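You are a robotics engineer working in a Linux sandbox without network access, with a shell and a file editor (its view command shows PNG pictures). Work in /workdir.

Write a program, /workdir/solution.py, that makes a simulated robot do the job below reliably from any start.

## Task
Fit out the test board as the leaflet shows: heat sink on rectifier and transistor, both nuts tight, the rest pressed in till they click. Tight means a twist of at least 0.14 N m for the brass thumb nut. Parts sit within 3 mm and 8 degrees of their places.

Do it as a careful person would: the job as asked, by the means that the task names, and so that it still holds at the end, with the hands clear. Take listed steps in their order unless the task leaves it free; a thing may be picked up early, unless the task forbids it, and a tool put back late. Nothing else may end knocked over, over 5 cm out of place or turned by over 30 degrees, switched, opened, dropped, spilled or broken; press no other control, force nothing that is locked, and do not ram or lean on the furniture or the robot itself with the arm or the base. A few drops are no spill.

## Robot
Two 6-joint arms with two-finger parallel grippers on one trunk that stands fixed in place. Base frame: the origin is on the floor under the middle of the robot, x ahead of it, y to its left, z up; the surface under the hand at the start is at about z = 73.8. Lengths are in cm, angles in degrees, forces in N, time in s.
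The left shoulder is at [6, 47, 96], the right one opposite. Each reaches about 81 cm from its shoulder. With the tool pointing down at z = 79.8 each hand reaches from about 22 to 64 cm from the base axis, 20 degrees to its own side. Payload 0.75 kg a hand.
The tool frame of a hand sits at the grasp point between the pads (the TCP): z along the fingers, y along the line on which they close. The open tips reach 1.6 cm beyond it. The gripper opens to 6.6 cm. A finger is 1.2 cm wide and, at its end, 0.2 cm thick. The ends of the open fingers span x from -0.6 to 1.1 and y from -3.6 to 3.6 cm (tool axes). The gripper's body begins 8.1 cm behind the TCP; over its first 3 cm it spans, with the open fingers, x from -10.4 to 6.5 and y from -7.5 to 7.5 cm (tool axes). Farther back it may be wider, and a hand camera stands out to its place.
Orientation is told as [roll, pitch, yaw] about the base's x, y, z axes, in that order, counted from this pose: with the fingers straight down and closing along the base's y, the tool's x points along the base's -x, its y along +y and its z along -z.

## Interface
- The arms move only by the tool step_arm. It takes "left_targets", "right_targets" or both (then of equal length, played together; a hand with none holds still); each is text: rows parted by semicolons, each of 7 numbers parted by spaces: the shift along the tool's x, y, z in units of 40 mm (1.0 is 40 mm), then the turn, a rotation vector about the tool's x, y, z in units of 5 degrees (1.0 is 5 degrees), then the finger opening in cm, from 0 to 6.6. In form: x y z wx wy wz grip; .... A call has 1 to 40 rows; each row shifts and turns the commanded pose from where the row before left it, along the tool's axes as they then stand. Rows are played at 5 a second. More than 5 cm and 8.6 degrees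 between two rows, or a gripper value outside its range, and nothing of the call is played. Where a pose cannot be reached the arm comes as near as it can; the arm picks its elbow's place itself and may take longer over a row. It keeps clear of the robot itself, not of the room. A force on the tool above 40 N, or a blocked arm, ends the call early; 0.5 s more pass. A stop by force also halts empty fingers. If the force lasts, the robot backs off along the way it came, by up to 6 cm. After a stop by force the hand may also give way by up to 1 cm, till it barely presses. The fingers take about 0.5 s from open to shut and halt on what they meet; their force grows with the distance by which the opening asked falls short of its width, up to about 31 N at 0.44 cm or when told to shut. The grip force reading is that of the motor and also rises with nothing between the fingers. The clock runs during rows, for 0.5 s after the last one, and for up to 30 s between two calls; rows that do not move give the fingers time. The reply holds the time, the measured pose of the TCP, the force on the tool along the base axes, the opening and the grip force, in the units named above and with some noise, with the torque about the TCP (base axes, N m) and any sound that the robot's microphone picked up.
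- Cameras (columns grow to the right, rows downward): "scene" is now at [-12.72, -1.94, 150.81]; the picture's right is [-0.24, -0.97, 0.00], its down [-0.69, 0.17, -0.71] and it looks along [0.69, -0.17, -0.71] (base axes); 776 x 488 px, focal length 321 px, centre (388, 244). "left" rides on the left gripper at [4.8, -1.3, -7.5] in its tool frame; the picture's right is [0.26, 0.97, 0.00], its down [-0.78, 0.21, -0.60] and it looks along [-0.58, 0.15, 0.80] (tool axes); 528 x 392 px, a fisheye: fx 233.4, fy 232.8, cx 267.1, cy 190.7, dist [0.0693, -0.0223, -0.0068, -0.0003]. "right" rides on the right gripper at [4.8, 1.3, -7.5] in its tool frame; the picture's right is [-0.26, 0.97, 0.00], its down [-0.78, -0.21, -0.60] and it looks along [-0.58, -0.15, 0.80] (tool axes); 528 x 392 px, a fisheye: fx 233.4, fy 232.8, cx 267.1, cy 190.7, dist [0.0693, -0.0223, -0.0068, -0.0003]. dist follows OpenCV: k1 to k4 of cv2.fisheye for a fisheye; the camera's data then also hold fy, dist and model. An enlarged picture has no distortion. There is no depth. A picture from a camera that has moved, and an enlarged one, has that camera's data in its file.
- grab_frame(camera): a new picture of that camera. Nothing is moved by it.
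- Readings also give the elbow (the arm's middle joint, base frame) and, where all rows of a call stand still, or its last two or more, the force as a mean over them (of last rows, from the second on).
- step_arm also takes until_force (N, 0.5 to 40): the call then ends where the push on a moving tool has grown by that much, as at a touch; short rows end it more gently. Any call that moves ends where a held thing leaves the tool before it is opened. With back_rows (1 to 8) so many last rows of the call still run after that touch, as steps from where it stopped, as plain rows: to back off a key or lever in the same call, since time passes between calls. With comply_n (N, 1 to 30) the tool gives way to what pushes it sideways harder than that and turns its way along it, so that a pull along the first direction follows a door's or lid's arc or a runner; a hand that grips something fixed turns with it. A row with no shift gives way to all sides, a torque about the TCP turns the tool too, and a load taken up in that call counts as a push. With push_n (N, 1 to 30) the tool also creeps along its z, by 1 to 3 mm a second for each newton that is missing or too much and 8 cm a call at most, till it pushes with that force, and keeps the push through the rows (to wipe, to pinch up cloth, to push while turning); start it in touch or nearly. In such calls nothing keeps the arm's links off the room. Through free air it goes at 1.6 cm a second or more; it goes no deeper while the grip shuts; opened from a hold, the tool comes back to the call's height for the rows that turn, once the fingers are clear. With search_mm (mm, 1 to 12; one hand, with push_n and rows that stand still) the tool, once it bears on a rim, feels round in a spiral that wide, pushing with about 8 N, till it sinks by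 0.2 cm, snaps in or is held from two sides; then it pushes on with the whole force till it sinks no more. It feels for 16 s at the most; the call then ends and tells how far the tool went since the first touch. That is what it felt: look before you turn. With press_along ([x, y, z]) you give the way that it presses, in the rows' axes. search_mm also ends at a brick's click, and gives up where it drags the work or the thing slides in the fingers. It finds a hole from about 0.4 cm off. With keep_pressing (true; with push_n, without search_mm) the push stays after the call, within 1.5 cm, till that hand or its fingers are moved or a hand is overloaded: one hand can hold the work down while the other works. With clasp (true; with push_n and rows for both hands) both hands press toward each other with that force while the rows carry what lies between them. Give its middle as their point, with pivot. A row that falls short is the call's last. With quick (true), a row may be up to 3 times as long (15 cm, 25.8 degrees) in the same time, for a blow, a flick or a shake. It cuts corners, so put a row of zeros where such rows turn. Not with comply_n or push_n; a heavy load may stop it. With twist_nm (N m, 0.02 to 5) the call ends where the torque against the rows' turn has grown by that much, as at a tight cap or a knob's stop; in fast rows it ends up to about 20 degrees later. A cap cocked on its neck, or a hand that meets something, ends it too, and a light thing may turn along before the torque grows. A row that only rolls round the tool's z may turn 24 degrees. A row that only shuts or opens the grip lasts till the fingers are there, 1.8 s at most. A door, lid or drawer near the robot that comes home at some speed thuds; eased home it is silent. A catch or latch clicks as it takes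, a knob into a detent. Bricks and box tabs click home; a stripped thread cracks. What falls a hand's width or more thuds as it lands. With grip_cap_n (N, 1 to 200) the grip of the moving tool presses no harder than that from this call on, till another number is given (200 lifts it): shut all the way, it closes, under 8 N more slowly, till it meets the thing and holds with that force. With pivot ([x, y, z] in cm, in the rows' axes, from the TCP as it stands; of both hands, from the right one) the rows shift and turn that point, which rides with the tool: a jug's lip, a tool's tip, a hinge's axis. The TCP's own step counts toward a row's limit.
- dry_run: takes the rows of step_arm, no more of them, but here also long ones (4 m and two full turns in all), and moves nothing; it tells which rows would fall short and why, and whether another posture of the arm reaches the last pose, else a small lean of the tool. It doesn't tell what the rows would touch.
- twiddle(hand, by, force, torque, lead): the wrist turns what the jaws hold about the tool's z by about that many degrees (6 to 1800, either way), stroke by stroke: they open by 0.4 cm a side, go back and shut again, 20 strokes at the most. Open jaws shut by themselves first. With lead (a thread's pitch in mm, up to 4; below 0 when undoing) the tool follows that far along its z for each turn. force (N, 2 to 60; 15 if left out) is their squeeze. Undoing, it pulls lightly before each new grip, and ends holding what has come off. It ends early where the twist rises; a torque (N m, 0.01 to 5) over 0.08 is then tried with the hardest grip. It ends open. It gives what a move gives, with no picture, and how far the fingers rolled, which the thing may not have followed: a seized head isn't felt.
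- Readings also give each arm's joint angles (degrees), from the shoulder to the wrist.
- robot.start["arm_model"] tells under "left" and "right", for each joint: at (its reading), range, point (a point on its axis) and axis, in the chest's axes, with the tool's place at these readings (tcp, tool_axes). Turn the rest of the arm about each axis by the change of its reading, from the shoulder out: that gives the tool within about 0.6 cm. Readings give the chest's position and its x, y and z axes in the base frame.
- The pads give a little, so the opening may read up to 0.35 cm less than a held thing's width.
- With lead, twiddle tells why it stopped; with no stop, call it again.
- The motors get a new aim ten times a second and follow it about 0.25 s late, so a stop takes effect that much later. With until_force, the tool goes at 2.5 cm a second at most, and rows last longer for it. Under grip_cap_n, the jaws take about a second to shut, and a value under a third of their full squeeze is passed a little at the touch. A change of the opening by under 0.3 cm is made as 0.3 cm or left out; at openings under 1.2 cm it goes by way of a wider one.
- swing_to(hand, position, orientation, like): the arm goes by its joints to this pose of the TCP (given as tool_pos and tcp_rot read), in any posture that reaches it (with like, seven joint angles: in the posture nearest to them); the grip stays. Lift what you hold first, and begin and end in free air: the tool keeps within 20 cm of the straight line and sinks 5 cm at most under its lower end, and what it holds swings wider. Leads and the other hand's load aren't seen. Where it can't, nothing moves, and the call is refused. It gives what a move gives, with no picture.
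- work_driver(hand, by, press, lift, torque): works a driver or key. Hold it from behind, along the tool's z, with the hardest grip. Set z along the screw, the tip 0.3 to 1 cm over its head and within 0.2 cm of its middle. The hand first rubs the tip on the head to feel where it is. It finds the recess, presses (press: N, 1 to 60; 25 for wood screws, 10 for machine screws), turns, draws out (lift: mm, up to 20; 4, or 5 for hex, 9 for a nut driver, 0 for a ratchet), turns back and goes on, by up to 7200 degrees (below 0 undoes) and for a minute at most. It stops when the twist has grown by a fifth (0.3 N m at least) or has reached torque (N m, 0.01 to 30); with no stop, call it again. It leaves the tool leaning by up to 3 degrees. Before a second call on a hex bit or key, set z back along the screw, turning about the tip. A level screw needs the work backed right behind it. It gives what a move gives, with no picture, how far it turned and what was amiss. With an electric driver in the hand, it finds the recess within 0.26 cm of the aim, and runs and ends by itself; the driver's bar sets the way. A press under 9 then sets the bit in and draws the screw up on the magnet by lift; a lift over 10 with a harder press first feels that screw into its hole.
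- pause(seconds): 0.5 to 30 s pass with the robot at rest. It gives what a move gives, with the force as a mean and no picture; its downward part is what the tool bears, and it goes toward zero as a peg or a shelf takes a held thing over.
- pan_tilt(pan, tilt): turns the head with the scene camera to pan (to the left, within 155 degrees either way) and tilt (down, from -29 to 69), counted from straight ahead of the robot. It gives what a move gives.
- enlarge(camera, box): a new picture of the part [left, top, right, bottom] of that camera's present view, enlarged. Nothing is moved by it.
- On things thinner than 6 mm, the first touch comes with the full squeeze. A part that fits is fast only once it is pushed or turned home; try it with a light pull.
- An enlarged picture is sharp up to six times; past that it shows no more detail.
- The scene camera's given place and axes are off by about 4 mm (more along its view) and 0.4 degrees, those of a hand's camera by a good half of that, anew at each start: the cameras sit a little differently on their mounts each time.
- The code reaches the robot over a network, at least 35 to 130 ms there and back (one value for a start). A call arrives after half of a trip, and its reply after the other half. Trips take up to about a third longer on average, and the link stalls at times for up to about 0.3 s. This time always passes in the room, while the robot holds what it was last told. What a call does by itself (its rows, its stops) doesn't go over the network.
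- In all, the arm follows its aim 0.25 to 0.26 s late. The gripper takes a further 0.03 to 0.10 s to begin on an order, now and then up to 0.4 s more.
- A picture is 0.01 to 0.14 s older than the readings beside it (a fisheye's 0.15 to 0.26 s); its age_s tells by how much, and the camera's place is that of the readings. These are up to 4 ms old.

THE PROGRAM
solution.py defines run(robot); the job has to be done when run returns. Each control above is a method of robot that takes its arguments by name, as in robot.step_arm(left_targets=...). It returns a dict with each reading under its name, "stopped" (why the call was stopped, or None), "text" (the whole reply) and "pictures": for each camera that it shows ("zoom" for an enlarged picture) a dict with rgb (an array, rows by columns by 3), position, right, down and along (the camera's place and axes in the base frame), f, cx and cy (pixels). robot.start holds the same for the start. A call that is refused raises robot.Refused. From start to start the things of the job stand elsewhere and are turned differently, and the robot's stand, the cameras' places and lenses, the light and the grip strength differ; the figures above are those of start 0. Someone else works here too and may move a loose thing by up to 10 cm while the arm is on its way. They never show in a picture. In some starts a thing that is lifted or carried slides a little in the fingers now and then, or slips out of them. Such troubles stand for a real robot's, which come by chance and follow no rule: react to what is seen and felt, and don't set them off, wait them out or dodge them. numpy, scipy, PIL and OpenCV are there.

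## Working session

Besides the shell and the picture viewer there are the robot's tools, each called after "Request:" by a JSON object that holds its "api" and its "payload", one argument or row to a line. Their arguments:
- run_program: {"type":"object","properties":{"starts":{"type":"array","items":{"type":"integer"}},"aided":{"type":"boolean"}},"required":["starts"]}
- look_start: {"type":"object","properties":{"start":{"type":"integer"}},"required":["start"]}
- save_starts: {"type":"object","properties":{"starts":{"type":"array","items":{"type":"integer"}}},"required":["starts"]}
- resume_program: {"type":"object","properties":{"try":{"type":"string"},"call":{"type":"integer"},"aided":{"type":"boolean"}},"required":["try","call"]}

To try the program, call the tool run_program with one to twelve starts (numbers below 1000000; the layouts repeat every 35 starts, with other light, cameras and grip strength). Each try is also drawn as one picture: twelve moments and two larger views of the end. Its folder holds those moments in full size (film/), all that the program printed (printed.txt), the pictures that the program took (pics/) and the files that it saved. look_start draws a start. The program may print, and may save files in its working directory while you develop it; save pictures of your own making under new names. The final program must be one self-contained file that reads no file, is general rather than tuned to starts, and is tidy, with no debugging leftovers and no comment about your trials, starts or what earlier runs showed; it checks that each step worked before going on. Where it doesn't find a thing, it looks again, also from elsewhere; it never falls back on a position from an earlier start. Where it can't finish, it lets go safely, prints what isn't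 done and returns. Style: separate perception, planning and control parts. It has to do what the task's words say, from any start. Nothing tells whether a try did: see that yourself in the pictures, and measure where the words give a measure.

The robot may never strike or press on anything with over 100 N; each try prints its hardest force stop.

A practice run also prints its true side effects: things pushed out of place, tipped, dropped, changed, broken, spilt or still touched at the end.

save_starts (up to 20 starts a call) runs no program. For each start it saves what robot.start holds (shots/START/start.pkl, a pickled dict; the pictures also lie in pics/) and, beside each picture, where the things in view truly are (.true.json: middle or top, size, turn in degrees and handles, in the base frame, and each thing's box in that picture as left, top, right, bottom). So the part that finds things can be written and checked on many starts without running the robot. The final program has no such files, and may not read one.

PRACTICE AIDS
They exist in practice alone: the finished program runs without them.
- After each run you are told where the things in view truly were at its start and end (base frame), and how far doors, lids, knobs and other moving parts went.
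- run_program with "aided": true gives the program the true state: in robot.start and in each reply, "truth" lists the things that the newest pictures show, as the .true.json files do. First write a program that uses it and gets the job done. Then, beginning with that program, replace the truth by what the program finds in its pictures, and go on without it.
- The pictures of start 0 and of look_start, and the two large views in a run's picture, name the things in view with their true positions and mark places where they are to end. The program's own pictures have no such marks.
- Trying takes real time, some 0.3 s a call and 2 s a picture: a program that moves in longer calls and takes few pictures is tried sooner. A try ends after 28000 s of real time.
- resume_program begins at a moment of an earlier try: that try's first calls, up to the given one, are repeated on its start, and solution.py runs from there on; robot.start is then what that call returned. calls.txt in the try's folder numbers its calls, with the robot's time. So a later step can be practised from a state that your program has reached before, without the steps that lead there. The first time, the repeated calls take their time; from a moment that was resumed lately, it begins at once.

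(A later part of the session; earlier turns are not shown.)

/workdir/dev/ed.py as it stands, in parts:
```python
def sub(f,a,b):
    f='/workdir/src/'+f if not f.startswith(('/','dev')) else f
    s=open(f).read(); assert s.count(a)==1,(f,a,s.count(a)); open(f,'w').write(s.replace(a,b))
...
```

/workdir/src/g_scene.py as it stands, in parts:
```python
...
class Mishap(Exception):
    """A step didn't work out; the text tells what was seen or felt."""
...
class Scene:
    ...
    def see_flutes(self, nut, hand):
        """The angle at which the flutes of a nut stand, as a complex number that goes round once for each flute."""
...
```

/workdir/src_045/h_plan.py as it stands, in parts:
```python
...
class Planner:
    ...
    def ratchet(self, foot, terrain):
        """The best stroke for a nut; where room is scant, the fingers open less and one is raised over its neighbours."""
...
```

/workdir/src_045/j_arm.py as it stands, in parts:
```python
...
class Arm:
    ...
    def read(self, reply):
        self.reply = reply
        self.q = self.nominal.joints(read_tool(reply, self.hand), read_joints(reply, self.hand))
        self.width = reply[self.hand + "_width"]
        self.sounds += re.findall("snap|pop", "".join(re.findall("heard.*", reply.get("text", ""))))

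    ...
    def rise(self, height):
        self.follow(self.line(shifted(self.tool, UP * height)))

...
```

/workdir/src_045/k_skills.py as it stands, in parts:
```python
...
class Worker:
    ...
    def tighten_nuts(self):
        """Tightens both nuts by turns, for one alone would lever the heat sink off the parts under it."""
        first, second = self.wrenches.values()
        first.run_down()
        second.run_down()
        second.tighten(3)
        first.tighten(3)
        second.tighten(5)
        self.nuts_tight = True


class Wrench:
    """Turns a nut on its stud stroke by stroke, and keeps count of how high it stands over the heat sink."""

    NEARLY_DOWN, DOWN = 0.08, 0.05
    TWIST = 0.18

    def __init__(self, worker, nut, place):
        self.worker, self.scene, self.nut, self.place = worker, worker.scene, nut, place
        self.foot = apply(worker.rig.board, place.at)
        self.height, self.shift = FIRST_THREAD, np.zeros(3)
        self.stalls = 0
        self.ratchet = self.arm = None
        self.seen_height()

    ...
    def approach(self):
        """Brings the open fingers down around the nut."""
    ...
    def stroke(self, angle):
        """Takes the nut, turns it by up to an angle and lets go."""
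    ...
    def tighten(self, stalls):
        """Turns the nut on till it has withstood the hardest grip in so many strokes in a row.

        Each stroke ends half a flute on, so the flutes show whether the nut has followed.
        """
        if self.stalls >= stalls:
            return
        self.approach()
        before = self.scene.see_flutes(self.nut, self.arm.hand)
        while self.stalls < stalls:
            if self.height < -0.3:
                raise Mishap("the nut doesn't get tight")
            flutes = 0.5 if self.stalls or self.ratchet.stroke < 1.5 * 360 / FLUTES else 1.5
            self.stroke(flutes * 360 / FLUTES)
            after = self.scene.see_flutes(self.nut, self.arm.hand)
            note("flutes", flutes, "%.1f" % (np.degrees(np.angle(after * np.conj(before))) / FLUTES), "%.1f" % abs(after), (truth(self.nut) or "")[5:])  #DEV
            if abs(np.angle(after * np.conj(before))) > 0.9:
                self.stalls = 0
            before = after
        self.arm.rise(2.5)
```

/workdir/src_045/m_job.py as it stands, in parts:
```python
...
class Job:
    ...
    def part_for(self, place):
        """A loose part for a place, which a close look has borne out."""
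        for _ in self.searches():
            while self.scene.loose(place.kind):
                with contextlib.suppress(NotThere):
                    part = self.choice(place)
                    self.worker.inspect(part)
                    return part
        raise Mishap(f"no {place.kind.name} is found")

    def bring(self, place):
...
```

```bash
cd /workdir && cat src/h_plan.py
```

```text
# =============================================================================================
# Planning: free space, grasps and regrasps
# =============================================================================================

def skin(solids, spacing):
    """Points spread over the faces of solids."""
    points = []
    for solid in solids:
        for a, b, c in solid.corners[solid.hull.simplices]:
            count = math.ceil(max(norm(b - a), norm(c - a), norm(c - b)) / spacing * 2)
            points += [a + (b - a) * i / count + (c - a) * j / count
                       for i in range(count + 1) for j in range(count + 1 - i)]
    points = np.array(points)
    _, first = np.unique(np.floor(points / spacing), axis=0, return_index=True)
    return np.vstack([points[first]] + [solid.corners for solid in solids])


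BLADE_POINTS = skin(FINGERS[1][:1], 0.3)
BLADE_POINTS = BLADE_POINTS[BLADE_POINTS[:, 2] > -2.5]
FINGER_POINTS = np.vstack([BLADE_POINTS, skin(FINGERS[1], 1.0)])
PALM_POINTS = skin(PALM + [LENS], 1.5)
KEEL = np.vstack([solid.corners for solid in PALM + [LENS]])


def finger_points(opening, points=FINGER_POINTS):
    points = points + (0.0, opening / 2, 0.0)
    return np.vstack([points, points * (1, -1, 1)])


class Terrain:
    """The height of everything on the table, seen from above."""

    CELL, LOW, HIGH = 0.1, np.array([0.0, -80.0]), np.array([90.0, 70.0])

    def __init__(self, board, parts, floor=TABLE_HEIGHT):
        self.heights = np.full(np.round((self.HIGH - self.LOW) / self.CELL).astype(int), floor, np.float32)
        self.board, self.floor, self.widened = board, floor, {}
        bodies = [apply(board, body.corners) for body in BOARD_BODIES + BAG]
        bodies += [apply(part.pose, solid.corners) for part in parts for solid in part.kind.solids]
        for corners in sorted(bodies, key=lambda corners: corners[:, 2].max()):
            outline = cv2.convexHull(np.int32((corners[:, 1::-1] - self.LOW[::-1]) / self.CELL * 16))
            cv2.fillConvexPoly(self.heights, outline, max(float(corners[:, 2].max()), floor), cv2.LINE_8, 4)
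        self.heights[:round(DECK_FRONT / self.CELL)] = DECK_HEIGHT
        ys = self.LOW[1] + self.CELL * np.arange(self.heights.shape[1])
        self.heights[:round(PEDESTAL_FRONT / self.CELL), np.abs(ys) > PEDESTAL_SIDE] = PEDESTAL_HEIGHT
        behind = self.heights[round((board[0, 3] + CLUTTER_BEHIND) / self.CELL):]
        behind[:] = np.minimum(BOARD_HEIGHT + CLUTTER_SLOPE * self.CELL * np.arange(len(behind)), CLUTTER_HEIGHT)[:, None]

    def over(self, points, margin):
        """How far points lie above everything within a margin around them, less that margin."""
        if margin not in self.widened:
            cells = 2 * round(margin / self.CELL) + 1
            form = cv2.MORPH_ELLIPSE if margin < 1 else cv2.MORPH_RECT
            self.widened[margin] = cv2.dilate(self.heights, cv2.getStructuringElement(form, (cells, cells)))
        return points[..., 2] - self.widened[margin][self.cells(points)] - margin

    def cells(self, points):
        cells = np.rint((points[..., :2] - self.LOW) / self.CELL).astype(int)
        return tuple(np.moveaxis(np.clip(cells, 0, np.array(self.heights.shape) - 1), -1, 0))

    def room(self, points, level):
        """How far points lie from whatever rises over a level, and from the table's edges; negative inside."""
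        taken = (self.heights > level + 0.4).astype(np.uint8)
        free = cv2.distanceTransform(1 - taken, cv2.DIST_L2, 5) - cv2.distanceTransform(taken, cv2.DIST_L2, 5)
        local = points[..., :2] - self.board[:2, 3]
        edges = np.minimum(local[..., 0] - TABLE_FRONT, TABLE_LEFT - local[..., 1])
        return np.minimum(free[self.cells(points)] * self.CELL, edges + 1.0)

    def crowding(self, tools, opening, shut=None):
        """A cost for how near the gripper, open and shut to a width, comes to things; infinite if it touches."""
        if len(tools) > 300:
            return np.concatenate([self.crowding(half, opening, shut) for half in np.array_split(tools, 2)])
        fingers = np.vstack([finger_points(opening), finger_points(shut or opening, BLADE_POINTS)])
        fingers, palm = apply_each(tools, fingers), apply_each(tools, PALM_POINTS)
        cost = np.zeros(len(tools))
        for points, margin, price in ((fingers, 0.0, np.inf), (fingers, 0.1, 0.8), (fingers, 0.2, 0.25),
                                      (fingers, 0.4, 0.1), (palm, 0.3, np.inf), (palm, 0.8, 0.3), (palm, 1.5, 0.2)):
            cost[self.over(points, margin).min(1) < 0] += price
        return cost


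def past_ridge(along, ridge=UP):
    """How much farther fingers that point some way should reach past a ridge or a round side, lest it squeeze out."""
    return 0.5 * max(abs(along @ ridge), abs(along[2])) * (along - (along @ ridge) * ridge)


class Grasps:
    """All ways to hold a kind of part: the tool's poses in the part's frame, widths and costs."""

    def __init__(self, kind):
        found = []
        for at, half, cost, *ridge in kind.grips:
            across, width, endwise = unit(np.array(half, float)), 2 * norm(half), half[2] > 0
            blades = finger_points(width + 0.1, BLADE_POINTS)
            angles = range(0, 360 // len(kind.alike) if endwise else 360, 5)
            for angle, side in itertools.product(angles, (1, -1) if kind.folds == 1 or endwise else (1,)):
                along = from_rotvec(across * angle) @ ((1.0, 0.0, 0.0) if endwise else -UP)
                rot = np.column_stack([np.cross(side * across, along), side * across, along])
                reach = at + (0.08 + 0.22 * (1 - along[2] ** 2) ** 2) * along - rot @ TIP
                past = past_ridge(along, *ridge) * len(ridge)
                for shift, extra in ((past, 0.0), (0.0, 1.6 * norm(past)))[:1 + (norm(past) > 0.12)]:
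                    tool = pose(rot, reach + shift)
                    if all(solid.depth(apply(tool, blades)).min() > 0 for solid in kind.solids):
                        found.append((tool, width, cost + extra))
        self.name = kind.name  #DEV
        self.tools, self.widths, self.costs = (np.array(column) for column in zip(*found))


class Transfer:
    """One carry: which hand takes a part how, and the pose at which it sets it down, finally or not."""

    def __init__(self, hand, grasp, width, start, end, final):
        self.hand, self.grasp, self.width, self.start, self.end, self.final = hand, grasp, width, start, end, final


class Ratchet:
    """The tool's poses, a step of angle apart and clockwise, for one stroke on a nut that is right down."""

    def __init__(self, hand, tools, step, opening):
        self.hand, self.tools, self.step, self.opening = hand, tools, step, opening
        self.stroke = step * (len(tools) - 1)

    def poses(self, angle, height):
        """Poses for a stroke of about so many degrees that begins at a height."""
        count = min(len(self.tools), 1 + max(1, round(angle / self.step)))
        first = (len(self.tools) - count) // 2
        return np.array([shifted(T, UP * max(0.0, height - PITCH * i * self.step / 360))
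                         for i, T in enumerate(self.tools[first:first + count])])

    def between(self, one, other):
        """The poses from the one turned most like one pose back to that most like another."""
        start, end = (np.abs(self.tools[:, :3, :3] - T[:3, :3]).sum((1, 2)).argmin() for T in (one, other))
        return self.tools[np.linspace(start, end, 1 + abs(end - start)).round().astype(int)]


def paced(path):
    """Every so many postures of a fine path, so that no joint has to hurry from one to the next."""
    effort = np.r_[0.0, np.cumsum((np.abs(np.diff(path, axis=0)) / (4, 3, 3, 7, 7, 8)).max(1))]
    marks = np.linspace(0, effort[-1], 1 + max(1, math.ceil(effort[-1])))[1:]
    return np.column_stack([np.interp(marks, effort, angles) for angles in path.T])


class Station:
    """Where a part may be, as poses with their prices, and the cost of each hand taking or leaving it by each grasp.

    The costs leave out the things around till crowding has been added.
    """

    def __init__(self, planner, kind, ways, terrain, spare, pressing=False):
        self.grasps, self.terrain, self.spare = planner.grasps(kind), terrain, spare
        self.poses = np.concatenate([T @ kind.alike for T, _ in ways])
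        self.tools = self.poses[:, None] @ self.grasps.tools
        above = (self.tools[..., 2, :3] @ KEEL.T).min(-1) + self.tools[..., 2, 3] > terrain.floor + 0.3
        self.all_costs = np.full((2, *above.shape), np.inf)
        self.all_costs[:, above] = [planner.strain(hand, self.tools[above], pressing) for hand in HANDS]
        self.all_costs += np.repeat([price for _, price in ways], len(kind.alike))[:, None]
        self.costs, self.complete = self.all_costs.min(1), False

    def add_crowding(self):
        for width in np.unique(self.grasps.widths):
            chosen = (self.all_costs < self.costs[:, None] + 4.5).any(0) & (self.grasps.widths == width)
            opening = min(width + self.spare, FULL_OPENING)
            self.all_costs[:, chosen] += self.terrain.crowding(self.tools[chosen], opening, width)
            self.all_costs[:, ~chosen & (self.grasps.widths == width)] = np.inf
        self.costs, self.complete = self.all_costs.min(1), True

    def pose(self, hand, grasp):
        return self.poses[self.all_costs[hand, :, grasp].argmin()]


class Planner:
    """Plans views, the order of work, and the cheapest series of carries, by way of the table if need be."""

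    ROOM_TO_PICK, ROOM_TO_FREE = 0.9, 0.5
    CARRY_COST = 1.5
    VIEWED = np.array([-2.5, 0.0, 7.5])

    def __init__(self, rig):
        self.rig = rig
        self.known_grasps, self.failures = {}, {}

    def grasps(self, kind):
        if kind not in self.known_grasps:
            self.known_grasps[kind] = Grasps(kind)
        return self.known_grasps[kind]

    def strain(self, hand, tools, pressing=False):
        """A cost for tool poses, infinite if they are out of reach.

        It grows with leaning, stretching, nearing the joints' limits or a pose where something went wrong
        and, to press, with seeing badly.
        """
        chain = self.rig.chains[hand]
        q = chain.posture(tools)
        room = chain.room(q)
        lean = np.degrees(np.arccos(np.clip(-tools[..., 2, 2], -1, 1)))
        cost = (lean / 70) ** 2 + np.maximum(0, 1 - room / (12 if pressing else 7)) ** 2 * 2
        cost += 2 * np.maximum(0, 0.5 - room) + (np.maximum(0, 48 - q[..., 2]) / 20) ** 2
        if pressing:
            cost += 0.5 * (1 + tools[..., 2, :3] @ unit(TIP - np.array(CAMERA_PLACES[hand]) * (1, 0, 1))) ** 2
        for T in self.failures.get(hand, ()):
            near = np.linalg.norm(tools[..., :3, 3] - T[:3, 3], axis=-1) < 6
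            cost += near * ramp((tools[..., :3, :3] * T[:3, :3]).sum((-1, -2)), 2.85, 3.0)
        return np.where((room > -1.5) & (lean < 64) & (q[..., 2] > 26), cost, np.inf)

    def board_views(self, hand):
        """Postures from which a hand's camera sees the board in many different ways."""
        chain, middle = self.rig.chains[hand], self.rig.board[:3, 3]
        heading = math.degrees(math.atan2(*(middle - chain.shoulder)[1::-1]))
        for distance, lean, aside, roll in ((26, 45, 0, 0), (42, 58, 0, 0), (19, 25, 0, 0), (22, 40, 35, -40),
                                            (22, 40, -35, 40), (20, 50, 0, 80), (24, 30, 0, 165), (20, 50, 0, -80)):
            sight = turn("z", heading + aside) @ turn("y", -lean)
            rot = sight @ TOOL_DOWN @ turn("z", roll) @ turn("y", 30)
            q = chain.solve(pose(rot, middle + distance * sight[:, 2] - rot @ CAMERA_PLACES[hand]), 3.0)
            if q is not None:
                yield q

    def viewpoint(self, point, span, terrain, arms, axis=None, shunned=()):
        """The hand and posture for a close look at a thing of some span, along an axis and away from some eyes."""
        rots = np.array([turn("z", heading) @ turn("y", -lean) @ TOOL_DOWN @ turn("z", roll)
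                         for lean in (0, 20, 40) for heading in range(0, 360, 30 if lean else 360)
                         for roll in range(0, 360, 30)])
        tools = np.array([pose(rot, point - rot @ self.VIEWED * stretch) for rot in rots for stretch in (1, 1 + span / 8)])
        clear = terrain.over(apply_each(tools, np.vstack([finger_points(FULL_OPENING), PALM_POINTS])), 1.5).min(1) > 0
        best = []
        for hand, arm in arms.items():
            eyes = apply_each(tools, np.array([CAMERA_PLACES[hand]]))[:, 0] - point
            rays, q = unit(eyes), arm.chain.posture(tools)
            hidden = terrain.over(point + rays[:, None] * np.arange(0.5, 9, 0.5)[:, None], 0.2).min(1) < 0
            cost = self.strain(hand, tools) + 3 * hidden + 4 * (rays[:, 2] - 0.85) ** 2 + np.abs(q - arm.q).max(1) / 300
            cost += np.abs(np.linalg.norm(eyes, axis=1) - 14 - 0.6 * span) / 15
            cost += 0.0 if axis is None else 4 * np.maximum(0, 0.65 - np.abs(rays @ axis))
            for eye in shunned:
                cost += 2 * np.maximum(0, rays @ unit(eye - point) - 0.5)
            cost = np.where(clear & np.isfinite(cost) & (arm.chain.room(q) > 3), cost, np.inf)
            best.append((cost.min(), hand, q[cost.argmin()]))
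        cost, hand, q = min(best, key=lambda entry: entry[0])
        if not np.isfinite(cost):
            raise Unreachable("no hand can get a close look")
        return hand, q

    def staging_poses(self, kind, terrain, rests):
        """Poses at which a part might be set down, resting in some ways, at the roomiest spots near the board."""
        around = np.stack(np.meshgrid(np.arange(-17.0, -2, 0.5), np.arange(-26.0, 22, 0.5)), -1).reshape(-1, 2)
        points = np.c_[around + self.rig.board[:2, 3], np.full(len(around), TABLE_HEIGHT)]
        room, spots = terrain.room(points, terrain.floor), []
        merit = np.minimum(room, kind.span / 2 + 3.0) - 0.02 * np.abs(points[:, 1])
        for strip in range(4):
            best = np.where(np.digitize(around[:, 1], (-10, 0, 10)) == strip, merit, -np.inf).argmax()
            spots += [points[best]] * int(room[best] > min(kind.span / 2 + 0.6, 3.0))
        rests = [pose(turn("z", yaw)) @ rest for rest in rests
                 for yaw in range(0, 360 if rest[2, 2] < 0.999 else 360 // len(kind.alike), 15)]
        body = skin(kind.solids, 0.4)
        poses = [shifted(rest, spot) for spot in spots for rest in rests]
        return [T for T in poses if terrain.over(apply(T, body), 0.4).min() > -0.5]

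    def final_station(self, place, terrain):
        ways = [(self.rig.board @ T, price) for T, price in place.ways_to_leave()]
        station = Station(self, place.kind, ways, terrain, self.ROOM_TO_FREE, True)
        station.add_crowding()
        return station

    def first_transfer(self, part, place, others):
        """The first carry on the best way of a part to a place, or None if there is no way."""
        kind, terrain = part.kind, Terrain(self.rig.board, others)
        floor = float(np.clip(part.corners[:, 2].min() - 0.05, TABLE_HEIGHT - 0.7, TABLE_HEIGHT))
        here = Station(self, kind, [(part.pose, 0.0)], Terrain(self.rig.board, others, floor), self.ROOM_TO_PICK)
        here.add_crowding()
        ends = [self.final_station(place, terrain)]
        askew = 6.0 * (part.corners[:, 2].min() > BOARD_HEIGHT - 0.6)
        if not np.isfinite(here.costs.min()):
            return None
        if (here.costs + ends[0].costs + here.grasps.costs).min() + askew < self.CARRY_COST + 0.3:
            return self.cheapest_start(here, ends, askew)
        for common in (True, False):
            staging = self.staging_poses(kind, terrain, [rest for rest in RESTS[kind] if usual(kind, rest) == common])
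            ends += [Station(self, kind, [(T, 0.0)], terrain, self.ROOM_TO_PICK) for T in staging]
            transfer = self.cheapest_start(here, ends, askew)
            if transfer:
                return transfer
        return None

    def cheapest_start(self, here, ends, toll):
        """The first carry of the cheapest series from a station to the first of some others; a direct one pays a toll."""
        grasps = here.grasps
        carry = grasps.costs + self.CARRY_COST
        while True:
            costs = np.array([end.costs for end in ends])
            onward, after = np.r_[0.0, np.full(len(ends) - 1, np.inf)], np.zeros(len(ends), int)
            for _ in range(3):
                options = costs + onward[:, None, None]
                through = (costs + carry + options.min(0)).reshape(len(ends), -1)
                onward[1:], after[1:] = through.min(1)[1:], options.argmin(0).ravel()[through.argmin(1)][1:]
            total = here.costs + carry + costs + np.r_[toll, onward[1:]][:, None, None]
            end, hand, grasp = np.unravel_index(total.argmin(), total.shape)
            if not np.isfinite(total.min()):
                return None
            unsure = [ends[i] for i in {end, after[end], after[after[end]]} if not ends[i].complete]
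            if not unsure:
                note("plan", grasps.name, HANDS[hand], "final" if end == 0 else "stage", "cost %.1f w %.1f" % (total.min(), grasps.widths[grasp]), "lean", *[round(angle_between((T @ grasps.tools[grasp])[:3, 2], -UP)) for T in (here.pose(hand, grasp), ends[end].pose(hand, grasp))], "room", *[round(float(self.rig.chains[HANDS[hand]].room(self.rig.chains[HANDS[hand]].posture(T @ grasps.tools[grasp])))) for T in (here.pose(hand, grasp), ends[end].pose(hand, grasp))])  #DEV
                return Transfer(HANDS[hand], grasps.tools[grasp], grasps.widths[grasp], here.pose(hand, grasp),
                                ends[end].pose(hand, grasp), end == 0)
            for station in unsure:
                station.add_crowding()

    def cost_to_leave(self, hold, poses, terrain):
        """The cost of leaving a part, as it is held, at each of some poses."""
        tools = poses @ inverse(hold.grip)
        cost = self.strain(hold.arm.hand, tools)
        reached = np.isfinite(cost)
        cost[reached] += terrain.crowding(tools[reached], min(hold.width + self.ROOM_TO_FREE, FULL_OPENING))
        return cost

    def pusher(self, spot, terrain):
        """The hand and the tool's pose for shut fingertips on a spot."""
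        rots = [turn("z", heading) @ turn("y", -lean) @ TOOL_DOWN @ turn("z", roll) for roll in (0, 180)
                for lean in range(0, 61, 10) for heading in range(0, 360, 10)]
        tools = np.array([pose(rot, spot - rot @ (TIP + np.sign(-rot[2, 0].round(2)) * np.array([TIP_HALF_WIDTH, 0, 0])))
                          for rot in rots])
        crowding = np.min([terrain.crowding(pose(None, UP * height) @ tools, 0.0) + price
                           for height, price in ((0.45, 0.0), (1.5, 9.0))], 0)
        costs = np.array([self.strain(hand, tools, True) + crowding for hand in HANDS])
        if not np.isfinite(costs.min()):
            raise Unreachable("no hand reaches the top of a part")
        hand, best = np.unravel_index(costs.argmin(), costs.shape)
        return HANDS[hand], tools[best]

    def way_out(self, part, terrain):
        """A spot on top of a part, and the shift by which that is best drawn to bring the part into the open."""
        body = apply(part.pose, skin(part.kind.solids, 0.15))
        ways = circle(2.0, 24)
        swept = body[::5] + ways[:, None, None] * np.array([0.4, 1.0, 2.0])[:, None, None]
        way = ways[np.minimum(terrain.room(swept, body[:, 2].min()), 2.5).min(2).sum(1).argmax()]
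        apart = np.linalg.norm((body - part.centre + 0.3 * way)[:, :2], axis=1)
        rolls = part.kind.folds == 0 and abs(part.pose[2, 2]) < 0.7
        return body[(body[:, 2] - 3 * np.maximum(apart - 0.1, 0)).argmax()], way * (1.6 if rolls else 2.5)

    def ratchets(self, foot, terrain, roll, opening, crowding):
        """All strokes with which a hand, rolled by an angle, can turn a nut that stands at a point, with their merits."""
        pinch, step = foot + UP * (KINDS["nut"].grips[0][0][2] + abs(roll) / 120), 360 / FLUTES / 8
        for hand, lean in itertools.product(HANDS, range(0, 61, 3)):
            chain = self.rig.chains[hand]
            outward = math.degrees(math.atan2(*(foot - chain.shoulder)[1::-1]))
            rots = [turn("z", outward + heading) @ turn("y", -lean) @ TOOL_DOWN @ turn("z", roll)
                    for heading in np.arange(170, -171, -step)]
            tools = np.array([pose(rot, pinch + (0.2 - abs(roll) / 100) * rot[:, 2] + 0.8 * past_ridge(rot[:, 2]) - rot @ TIP)
                              for rot in rots])
            q = chain.posture(tools)
            pace = np.abs(np.gradient(q, axis=0)).max(1) / step
            good = (chain.room(q) > 0.8) & (pace < 6) & (q[:, 2] > 26)
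            good[good] = terrain.crowding(tools[good], opening) < crowding
            for chosen, worth in ((good & (q[:, 2] > 44), 1.0), (good, 0.55)):
                for usable, run in itertools.groupby(range(len(tools)), chosen.__getitem__):
                    run = list(run)
                    if usable and len(run) > 4:
                        merit = worth * min(step * (len(run) - 1), 240.0) - 0.2 * lean - 3 * pace[run].max()
                        yield merit, Ratchet(hand, tools[run], step, opening)

    def ratchet(self, foot, terrain):
        """The best stroke for a nut; where room is scant, the fingers open less and one is raised over its neighbours."""
        found = list(self.ratchets(foot, terrain, 0, 3.2, 0.9))
        for roll, crowding in ((0, 0.9), (8, 0.9), (-8, 0.9), (15, 2.0), (-15, 2.0)):
            if not any(ratchet.stroke > 22 for _, ratchet in found):
                found += self.ratchets(foot, terrain, roll, 2.8, crowding)
        if not found:
            raise Mishap("no hand can turn the nut")
        best = max(found, key=lambda entry: entry[0])[1]
        note("ratchet", best.hand, best.stroke, best.opening, "lean", round(angle_between(best.tools[0][:3, 2], -UP)), "tilt %.0f" % np.degrees(best.tools[0][2, 1]), "elbow %.0f" % self.rig.chains[best.hand].posture(best.tools)[:, 2].min())  #DEV
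        return best

    def next_place(self, places, parts):
        """Of the places of one step, the one that would get hardest to fill once the others are."""
        def cost(place, filled):
            terrain = Terrain(self.rig.board, parts + [Part(other.kind, self.rig.board @ other.pose) for other in filled])
            station = self.final_station(place, terrain)
            return min((station.costs + station.grasps.costs).min(), 20.0)

        def regret(place):
            return round(cost(place, [other for other in places if other is not place]) - cost(place, []), 1)

        return max(places, key=regret) if len(places) > 1 else places[0]


def route(chain, q, goal, terrain, points, margin=1.2):
    """Postures from q to a goal posture: straight up, over all that is in the way, and straight down.

    points, in the tool frame, are kept clear of the terrain.
    """
    ends = [chain.forward(q), chain.forward(goal)]
    count = 3 + int(max(np.abs(goal - q).max() / 6, norm(ends[1][:3, 3] - ends[0][:3, 3]) / 2.5))
    shares = (1 - np.cos(np.linspace(0, np.pi, count))) / 2
    tools = np.array([chain.forward(q + share * (goal - q)) for share in shares])
    lifts = np.maximum(0, -terrain.over(apply_each(tools, points), margin).min(1))
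    lifts = np.max([np.pad(lifts, 2, "edge")[i:i + count] for i in range(5)], 0)
    lifts = np.max(lifts - 0.8 * np.abs(np.subtract.outer(range(count), range(count))), 1)
    rising, sinking = (np.linspace(0, lift, 1 + math.ceil(lift / 0.9))[:-1] for lift in lifts[[0, -1]])
    path = chain.posture(np.array([shifted(ends[0], UP * lift) for lift in rising[1:]]
                                  + [shifted(T, UP * lift) for T, lift in zip(tools, lifts)]
                                  + [shifted(ends[1], UP * lift) for lift in sinking[::-1]]))
    if not np.isfinite(path).all():
        raise Mishap("the arm can't rise over what is in its way")
    return path


class Hunch:
    """Weighted guesses of how far a held part truly is from where it is thought to be, narrowed by touch."""

    PLAY = 0.11

    def __init__(self, covariance, line_of_sight):
        covariance = covariance + np.eye(3) * 0.07 ** 2 + np.outer(line_of_sight, line_of_sight) * 0.15 ** 2
        self.errors = np.random.default_rng(0).multivariate_normal(np.zeros(3), covariance, 3000)
        self.errors[::5] *= 2.2
        self.weights = np.ones(len(self.errors))

    def add_height(self, height):
        """The part touched the rim, thought to be this far over it."""
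        self.weights *= 0.02 + np.exp(-0.5 * ((height + self.errors[:, 2]) / 0.09) ** 2)

    def add_miss(self, at):
        """The part came to rest on the rim, thought to be this far from the middle of the opening."""
        self.weights *= 1 - 0.85 * ramp(np.abs(at + self.errors)[:, :2].max(1), self.PLAY + 0.05, self.PLAY - 0.03)

    def best_aim(self):
        """The sideways offset at which the part is likeliest to go in."""
        aims = grid(0.6, 0.04)
        across = np.linalg.norm(aims[:, None, :2] + self.errors[:, :2], axis=2)
        return aims[(np.exp(-0.5 * (across / self.PLAY) ** 2) @ self.weights).argmax()]
```

```bash
cd /workdir && python3 - <<'E'
exec(open('/workdir/dev/ed.py').read())
sub('k_skills.py','''        """Turns the nut on till it has withstood the hardest grip in so many strokes in a row.

        Each stroke ends half a flute on, so the flutes show whether the nut has followed.
        """
        if self.stalls >= stalls:
            return
        self.approach()
        before = self.scene.see_flutes(self.nut, self.arm.hand)
''','''        """Turns the nut on till it has withstood the hardest grip in so many strokes in a row, then gives it a long one.

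        The short strokes end half a flute on, so the flutes show whether the nut has followed.
        """
        self.approach()
        self.stalls, before = 0, self.scene.see_flutes(self.nut, self.arm.hand)
''')
sub('k_skills.py','''            before = after
        self.arm.rise(2.5)''','''            before = after
        for _ in range(math.ceil(self.LAST_TURN / self.ratchet.stroke)):
            self.stroke(self.LAST_TURN)
        self.arm.rise(2.5)''')
sub('k_skills.py','    TWIST = 0.18\n','    TWIST, LAST_TURN = 0.18, 45.0\n')
sub('k_skills.py','second.tighten(5)','second.tighten(2)')
sub('m_job.py','''                    return part
        raise Mishap(f"no {place.kind.name} is found")''','''                    return part
        self.scene.refuted.clear()
        raise Mishap(f"no {place.kind.name} is found")''')
E
grep -n "PITCH\b" src/c_models.py | head -3; cat dev/lg.sh; ls runs/045_start392 | head; bash dev/lg.sh 045_start392 940 1075 170 | head -70
```

```text
185:PITCH, FLUTES, FIRST_THREAD = 0.08, 16, 0.53
# run from to
awk -v a=$2 -v b=${3:-99999} '$1>=a && $1<=b' runs/$1/log.txt | grep -v "seen \|  board \|stroke\|CHECKP" | sed 's/  */ /g; s/\[ /[/g; s/0\.\([0-9][0-9]\)/.\1/g; s/ tilt 0//; s/ sd \[[^]]*\]//' | cut -c1-${4:-140}
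arm.pkl
calls.txt
cp1053.pkl
cp1092.pkl
cp1131.pkl
cp1134.pkl
cp174.pkl
cp245.pkl
cp319.pkl
cp344.pkl
940 arrive [.00 -.07 .01] [-.04 -.06 -.06]
941 width 8.0 1.44 1.5 5.0
942 width 200.0 1.36 1.5 27.4
945 in hand [-.17 -.02 -.06 .02 .47 .04] sup .98 len 3.8
947 in hand [-.17 -.01 -.05 -.00 .53 .01] sup .97 len 3.7
948 on board buzzer [-.01 -.01 .06 .03 .02 -.00] sup .97 len 8.1 true [.20 .00 1.39] yaw -177 tilt 1
949 rim [-.12 .44] -> [-.06 .04] z -.15 true [-.20 .50 .59] yaw -176
950 peck [.00 .00] -> [-.04 -.01] drop .06 [-.16 -.18 -.24] true [-.10 .00 .49] yaw -177
951 peck [.08 .04] -> [.21 .12] drop .01 [.04 .06 .03] true [.20 .10 .59] yaw -177 tilt 1
952 peck [.04 .04] -> [-.08 .18] drop .01 [.03 .07 -.11] true [-.10 .20 .59] yaw -177 tilt 1
953 peck [.04 .00] -> [.04 -.00] drop .40 [-.14 .03 .03] true [.00 .00 .19] yaw -177
954 sink 9.0 [.08 -.05 .08 -.28 -.23 .13] [] true [.00 .00 .09] yaw -177
955 <step_arm> heard: snap
955 sink 15.0 [.05 -.02 -.01 -.02 -.06 .01] ['snap'] true [.00 .00 -.01] yaw -177
960 examine control card merit .53 sup .88 sure 9.0 [-.00 -.05 -.18] back .00 
960 flat .86 tilt 3.4 False true [-7.40 -21.70 -3.06] yaw 10 tilt 97
960 plan control card right stage cost 5.1 w 4.4 lean 40 55 room 20 17
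964 examine control card merit .53 sup .93 sure 9.0 [.07 -.04 .14] back .93 
964 flat .96 tilt 1.5 False true [-7.40 -21.70 -3.06] yaw 10 tilt 97
966 arrive [.13 .04 .46] [.47 -.04 .08]
966 MISHAP the fingers didn't get down around the control card ['advance', 'bring', 'pick']
974 survey: missing []
976 examine control card merit .64 sup .94 sure 9.0 [-.04 -.15 -.11] back .00 
976 flat .93 tilt 1.8 False true [-7.40 -21.70 -3.06] yaw 10 tilt 97
976 plan control card right stage cost 5.3 w 4.4 lean 50 45 room 25 20
978 examine control card merit .56 sup .92 sure 9.0 [.05 .29 .30] back .00 
978 flat .97 tilt 2.3 False true [-7.40 -21.70 -3.06] yaw 10 tilt 97
983 arrive [.06 .06 .22] [.14 -.25 .05]
984 width 8.0 4.37 4.4 7.9
985 width 200.0 4.33 4.4 27.0
988 in hand [-.00 .02 -.04 -.04 -.94 -.04] sup .76 len 22.6
989 put down [.16 -.02 .04]
993 examine control card merit .44 sup .80 sure 9.0 [-.03 .09 -.05] back .00 
993 flat .78 tilt 1.9 False true [-9.60 -16.00 -1.76] yaw -134
993 plan control card left final cost 1.5 w 4.4 lean 0 0 room 24 38
997 examine control card merit .45 sup .75 sure 9.0 [.02 .02 -.11] back .80 
997 flat .69.8 False true [-9.60 -16.00 -1.76] yaw -134 tilt 0
999 arrive [.03 .07 .14] [-.05 -.16 -.05]
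1000 width 8.0 4.37 4.4 7.3
1001 width 200.0 4.29 4.4 26.6
1003 in hand [-.17 -.03 -.07 .04 -1.22 -.11] sup .74 len 30.4
1005 in hand [.38 -.03 -.02 -.06 12.41 .09] sup .81 len 31.8
1006 on board control card [-.00 .08 -.18 -.54 .15 .29] sup .68 len 54.1 true [.10 .00 1.24] yaw -90
1007 rim [.00 .45] -> [-.10 -.04] z -.32 true [-.10 .40 .64] yaw -90 tilt 14
1008 rim [.00 .45] -> [.03 .05] z -.35 true [.00 .50 .64] yaw -90 tilt 14
1009 peck [.08 .04] -> [-.11 .04] drop .21 [.02 .19 -.18] true [-.10 .00 .44] yaw -90 tilt 14
1010 on [-.07 .03] drop .23 true [-.10 .00 .44] yaw -90 tilt 14
1011 peck [.12 .04] -> [.09 .05] drop .16 [.04 -.17 .26] true [.00 .00 .44] yaw -90 tilt 14
1012 on [.10 .04] drop .18 true [.10 .00 .44] yaw -90 tilt 14
1013 peck [.12 -.04] -> [.20 -.04] drop .13 [.03 -.02 .25] true [.20 .00 .54] yaw -90 tilt 14
1014 on [.22 -.03] drop .14 true [.20 .00 .54] yaw -90 tilt 14
1015 peck [.04 -.04] -> [-.14 .04] drop .21 [.19 .14 -.04] true [-.20 .00 .44] yaw -90 tilt 14
1016 on [-.08 -.04] drop .25 true [-.10 .00 .44] yaw -90 tilt 14
1017 sink 9.0 [.00 -.01 .32 -.02 -.20 .30] [] true [-.10 .00 .44] yaw -90 tilt 14
1020 in hand [-.02 -.01 -.01 .02 -.30 -.21] sup .80 len 31.7
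1022 in hand [-.03 -.00 .00 -.04 -.20 -.18] sup .74 len 31.7
1023 on board control card [.01 .01 -.01 -.09 -.13 -.18] sup .71 len 37.2 true [.00 -.20 1.34] yaw -90 tilt 13
1024 rim [.00 .45] -> [.01 .15] z -.16 true [.00 .60 .64] yaw -89 tilt 13
1025 peck [.04 .00] -> [.07 .02] drop .16 [.01 -.03 .13] true [.10 .00 .54] yaw -90 tilt 13
1026 on [.10 .02] drop .19 true [.10 .00 .54] yaw -90 tilt 13
1027 peck [-.04 .00] -> [-.06 .19] drop .04 [.41 .01 .13] true [-.10 .20 .64] yaw -90 tilt 13
1028 peck [.00 -.04] -> [.02 -.10] drop .12 [.06 .11 -.14] true [.00 -.10 .54] yaw -90 tilt 13
1029 on [.03 -.05] drop .21 true [.00 .00 .54] yaw -90 tilt 13
1030 peck [.20 .04] -> [.38 -.07] drop .11 [-.21 .03 -.12] true [.40 -.10 .64] yaw -90 tilt 13
1031 on [.38 -.10] drop .18 true [.30 -.10 .54] yaw -90 tilt 13
1032 peck [-.04 .00] -> [.05 .02] drop .23 [.06 .16 -.08] true [.00 .00 .44] yaw -90 tilt 13
1033 on [.05 .02] drop .27 true [.00 .00 .44] yaw -90 tilt 13
1034 sink 9.0 [.01 -.02 .31 -.07 .04 .11] [] true [.00 .00 .44] yaw -90 tilt 13
1037 in hand [-.04 .00 -.04 -.00 -.08 -.04] sup .71 len 31.6
1039 in hand [-.04 -.00 -.05 -.01 .04 -.09] sup .75 len 31.6
```

```bash
cd /workdir && cat dev/ovs.py; grep -n "card" src/*.py; ls runs/045_start392/dump | sed 's/[0-9]*\..*//' | sort | uniq -c; python3 dev/ovs.py 420 045_392:993-1006
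```

```text
import sys,glob,cv2,numpy as np
S=int(sys.argv[1]); fs=[]
for a in sys.argv[2:]:
    run,r=a.split(':'); r=list(map(int,r.split('-')))
    fs+=[f for f in sorted(glob.glob('/workdir/runs/%s/ov/*.jpg'%run.replace('_','_start'))) if r[0]<=int(f.split('/')[-1][:4])<=r[-1]]
ims=[]
for f in fs:
    m=cv2.imread(f); k=S/max(m.shape[:2]); m=cv2.resize(m,None,fx=k,fy=k,interpolation=cv2.INTER_AREA); W=np.zeros((S,S,3),np.uint8); W[:m.shape[0],:m.shape[1]]=m
    cv2.putText(W,f.split('start')[1].split('/')[0]+':'+f.split('/')[-1][:4],(3,14),0,.5,(0,255,255),2); ims.append(W)
c=min(len(ims),1400//S)
while len(ims)%c: ims.append(ims[0]*0)
cv2.imwrite('/workdir/pics/m.png',np.vstack([np.hstack(ims[i:i+c]) for i in range(0,len(ims),c)]))
src/c_models.py:152:    Kind("control card", (4.4, 1.0, 3.4), [block((4.4, 1.0, 0.8), UP * 0.4, BLUE),
src/c_models.py:178:    (7, "control card", (-1.0, -6.2, 0.0), CLICKED),
     94 exam
     52 hand
```

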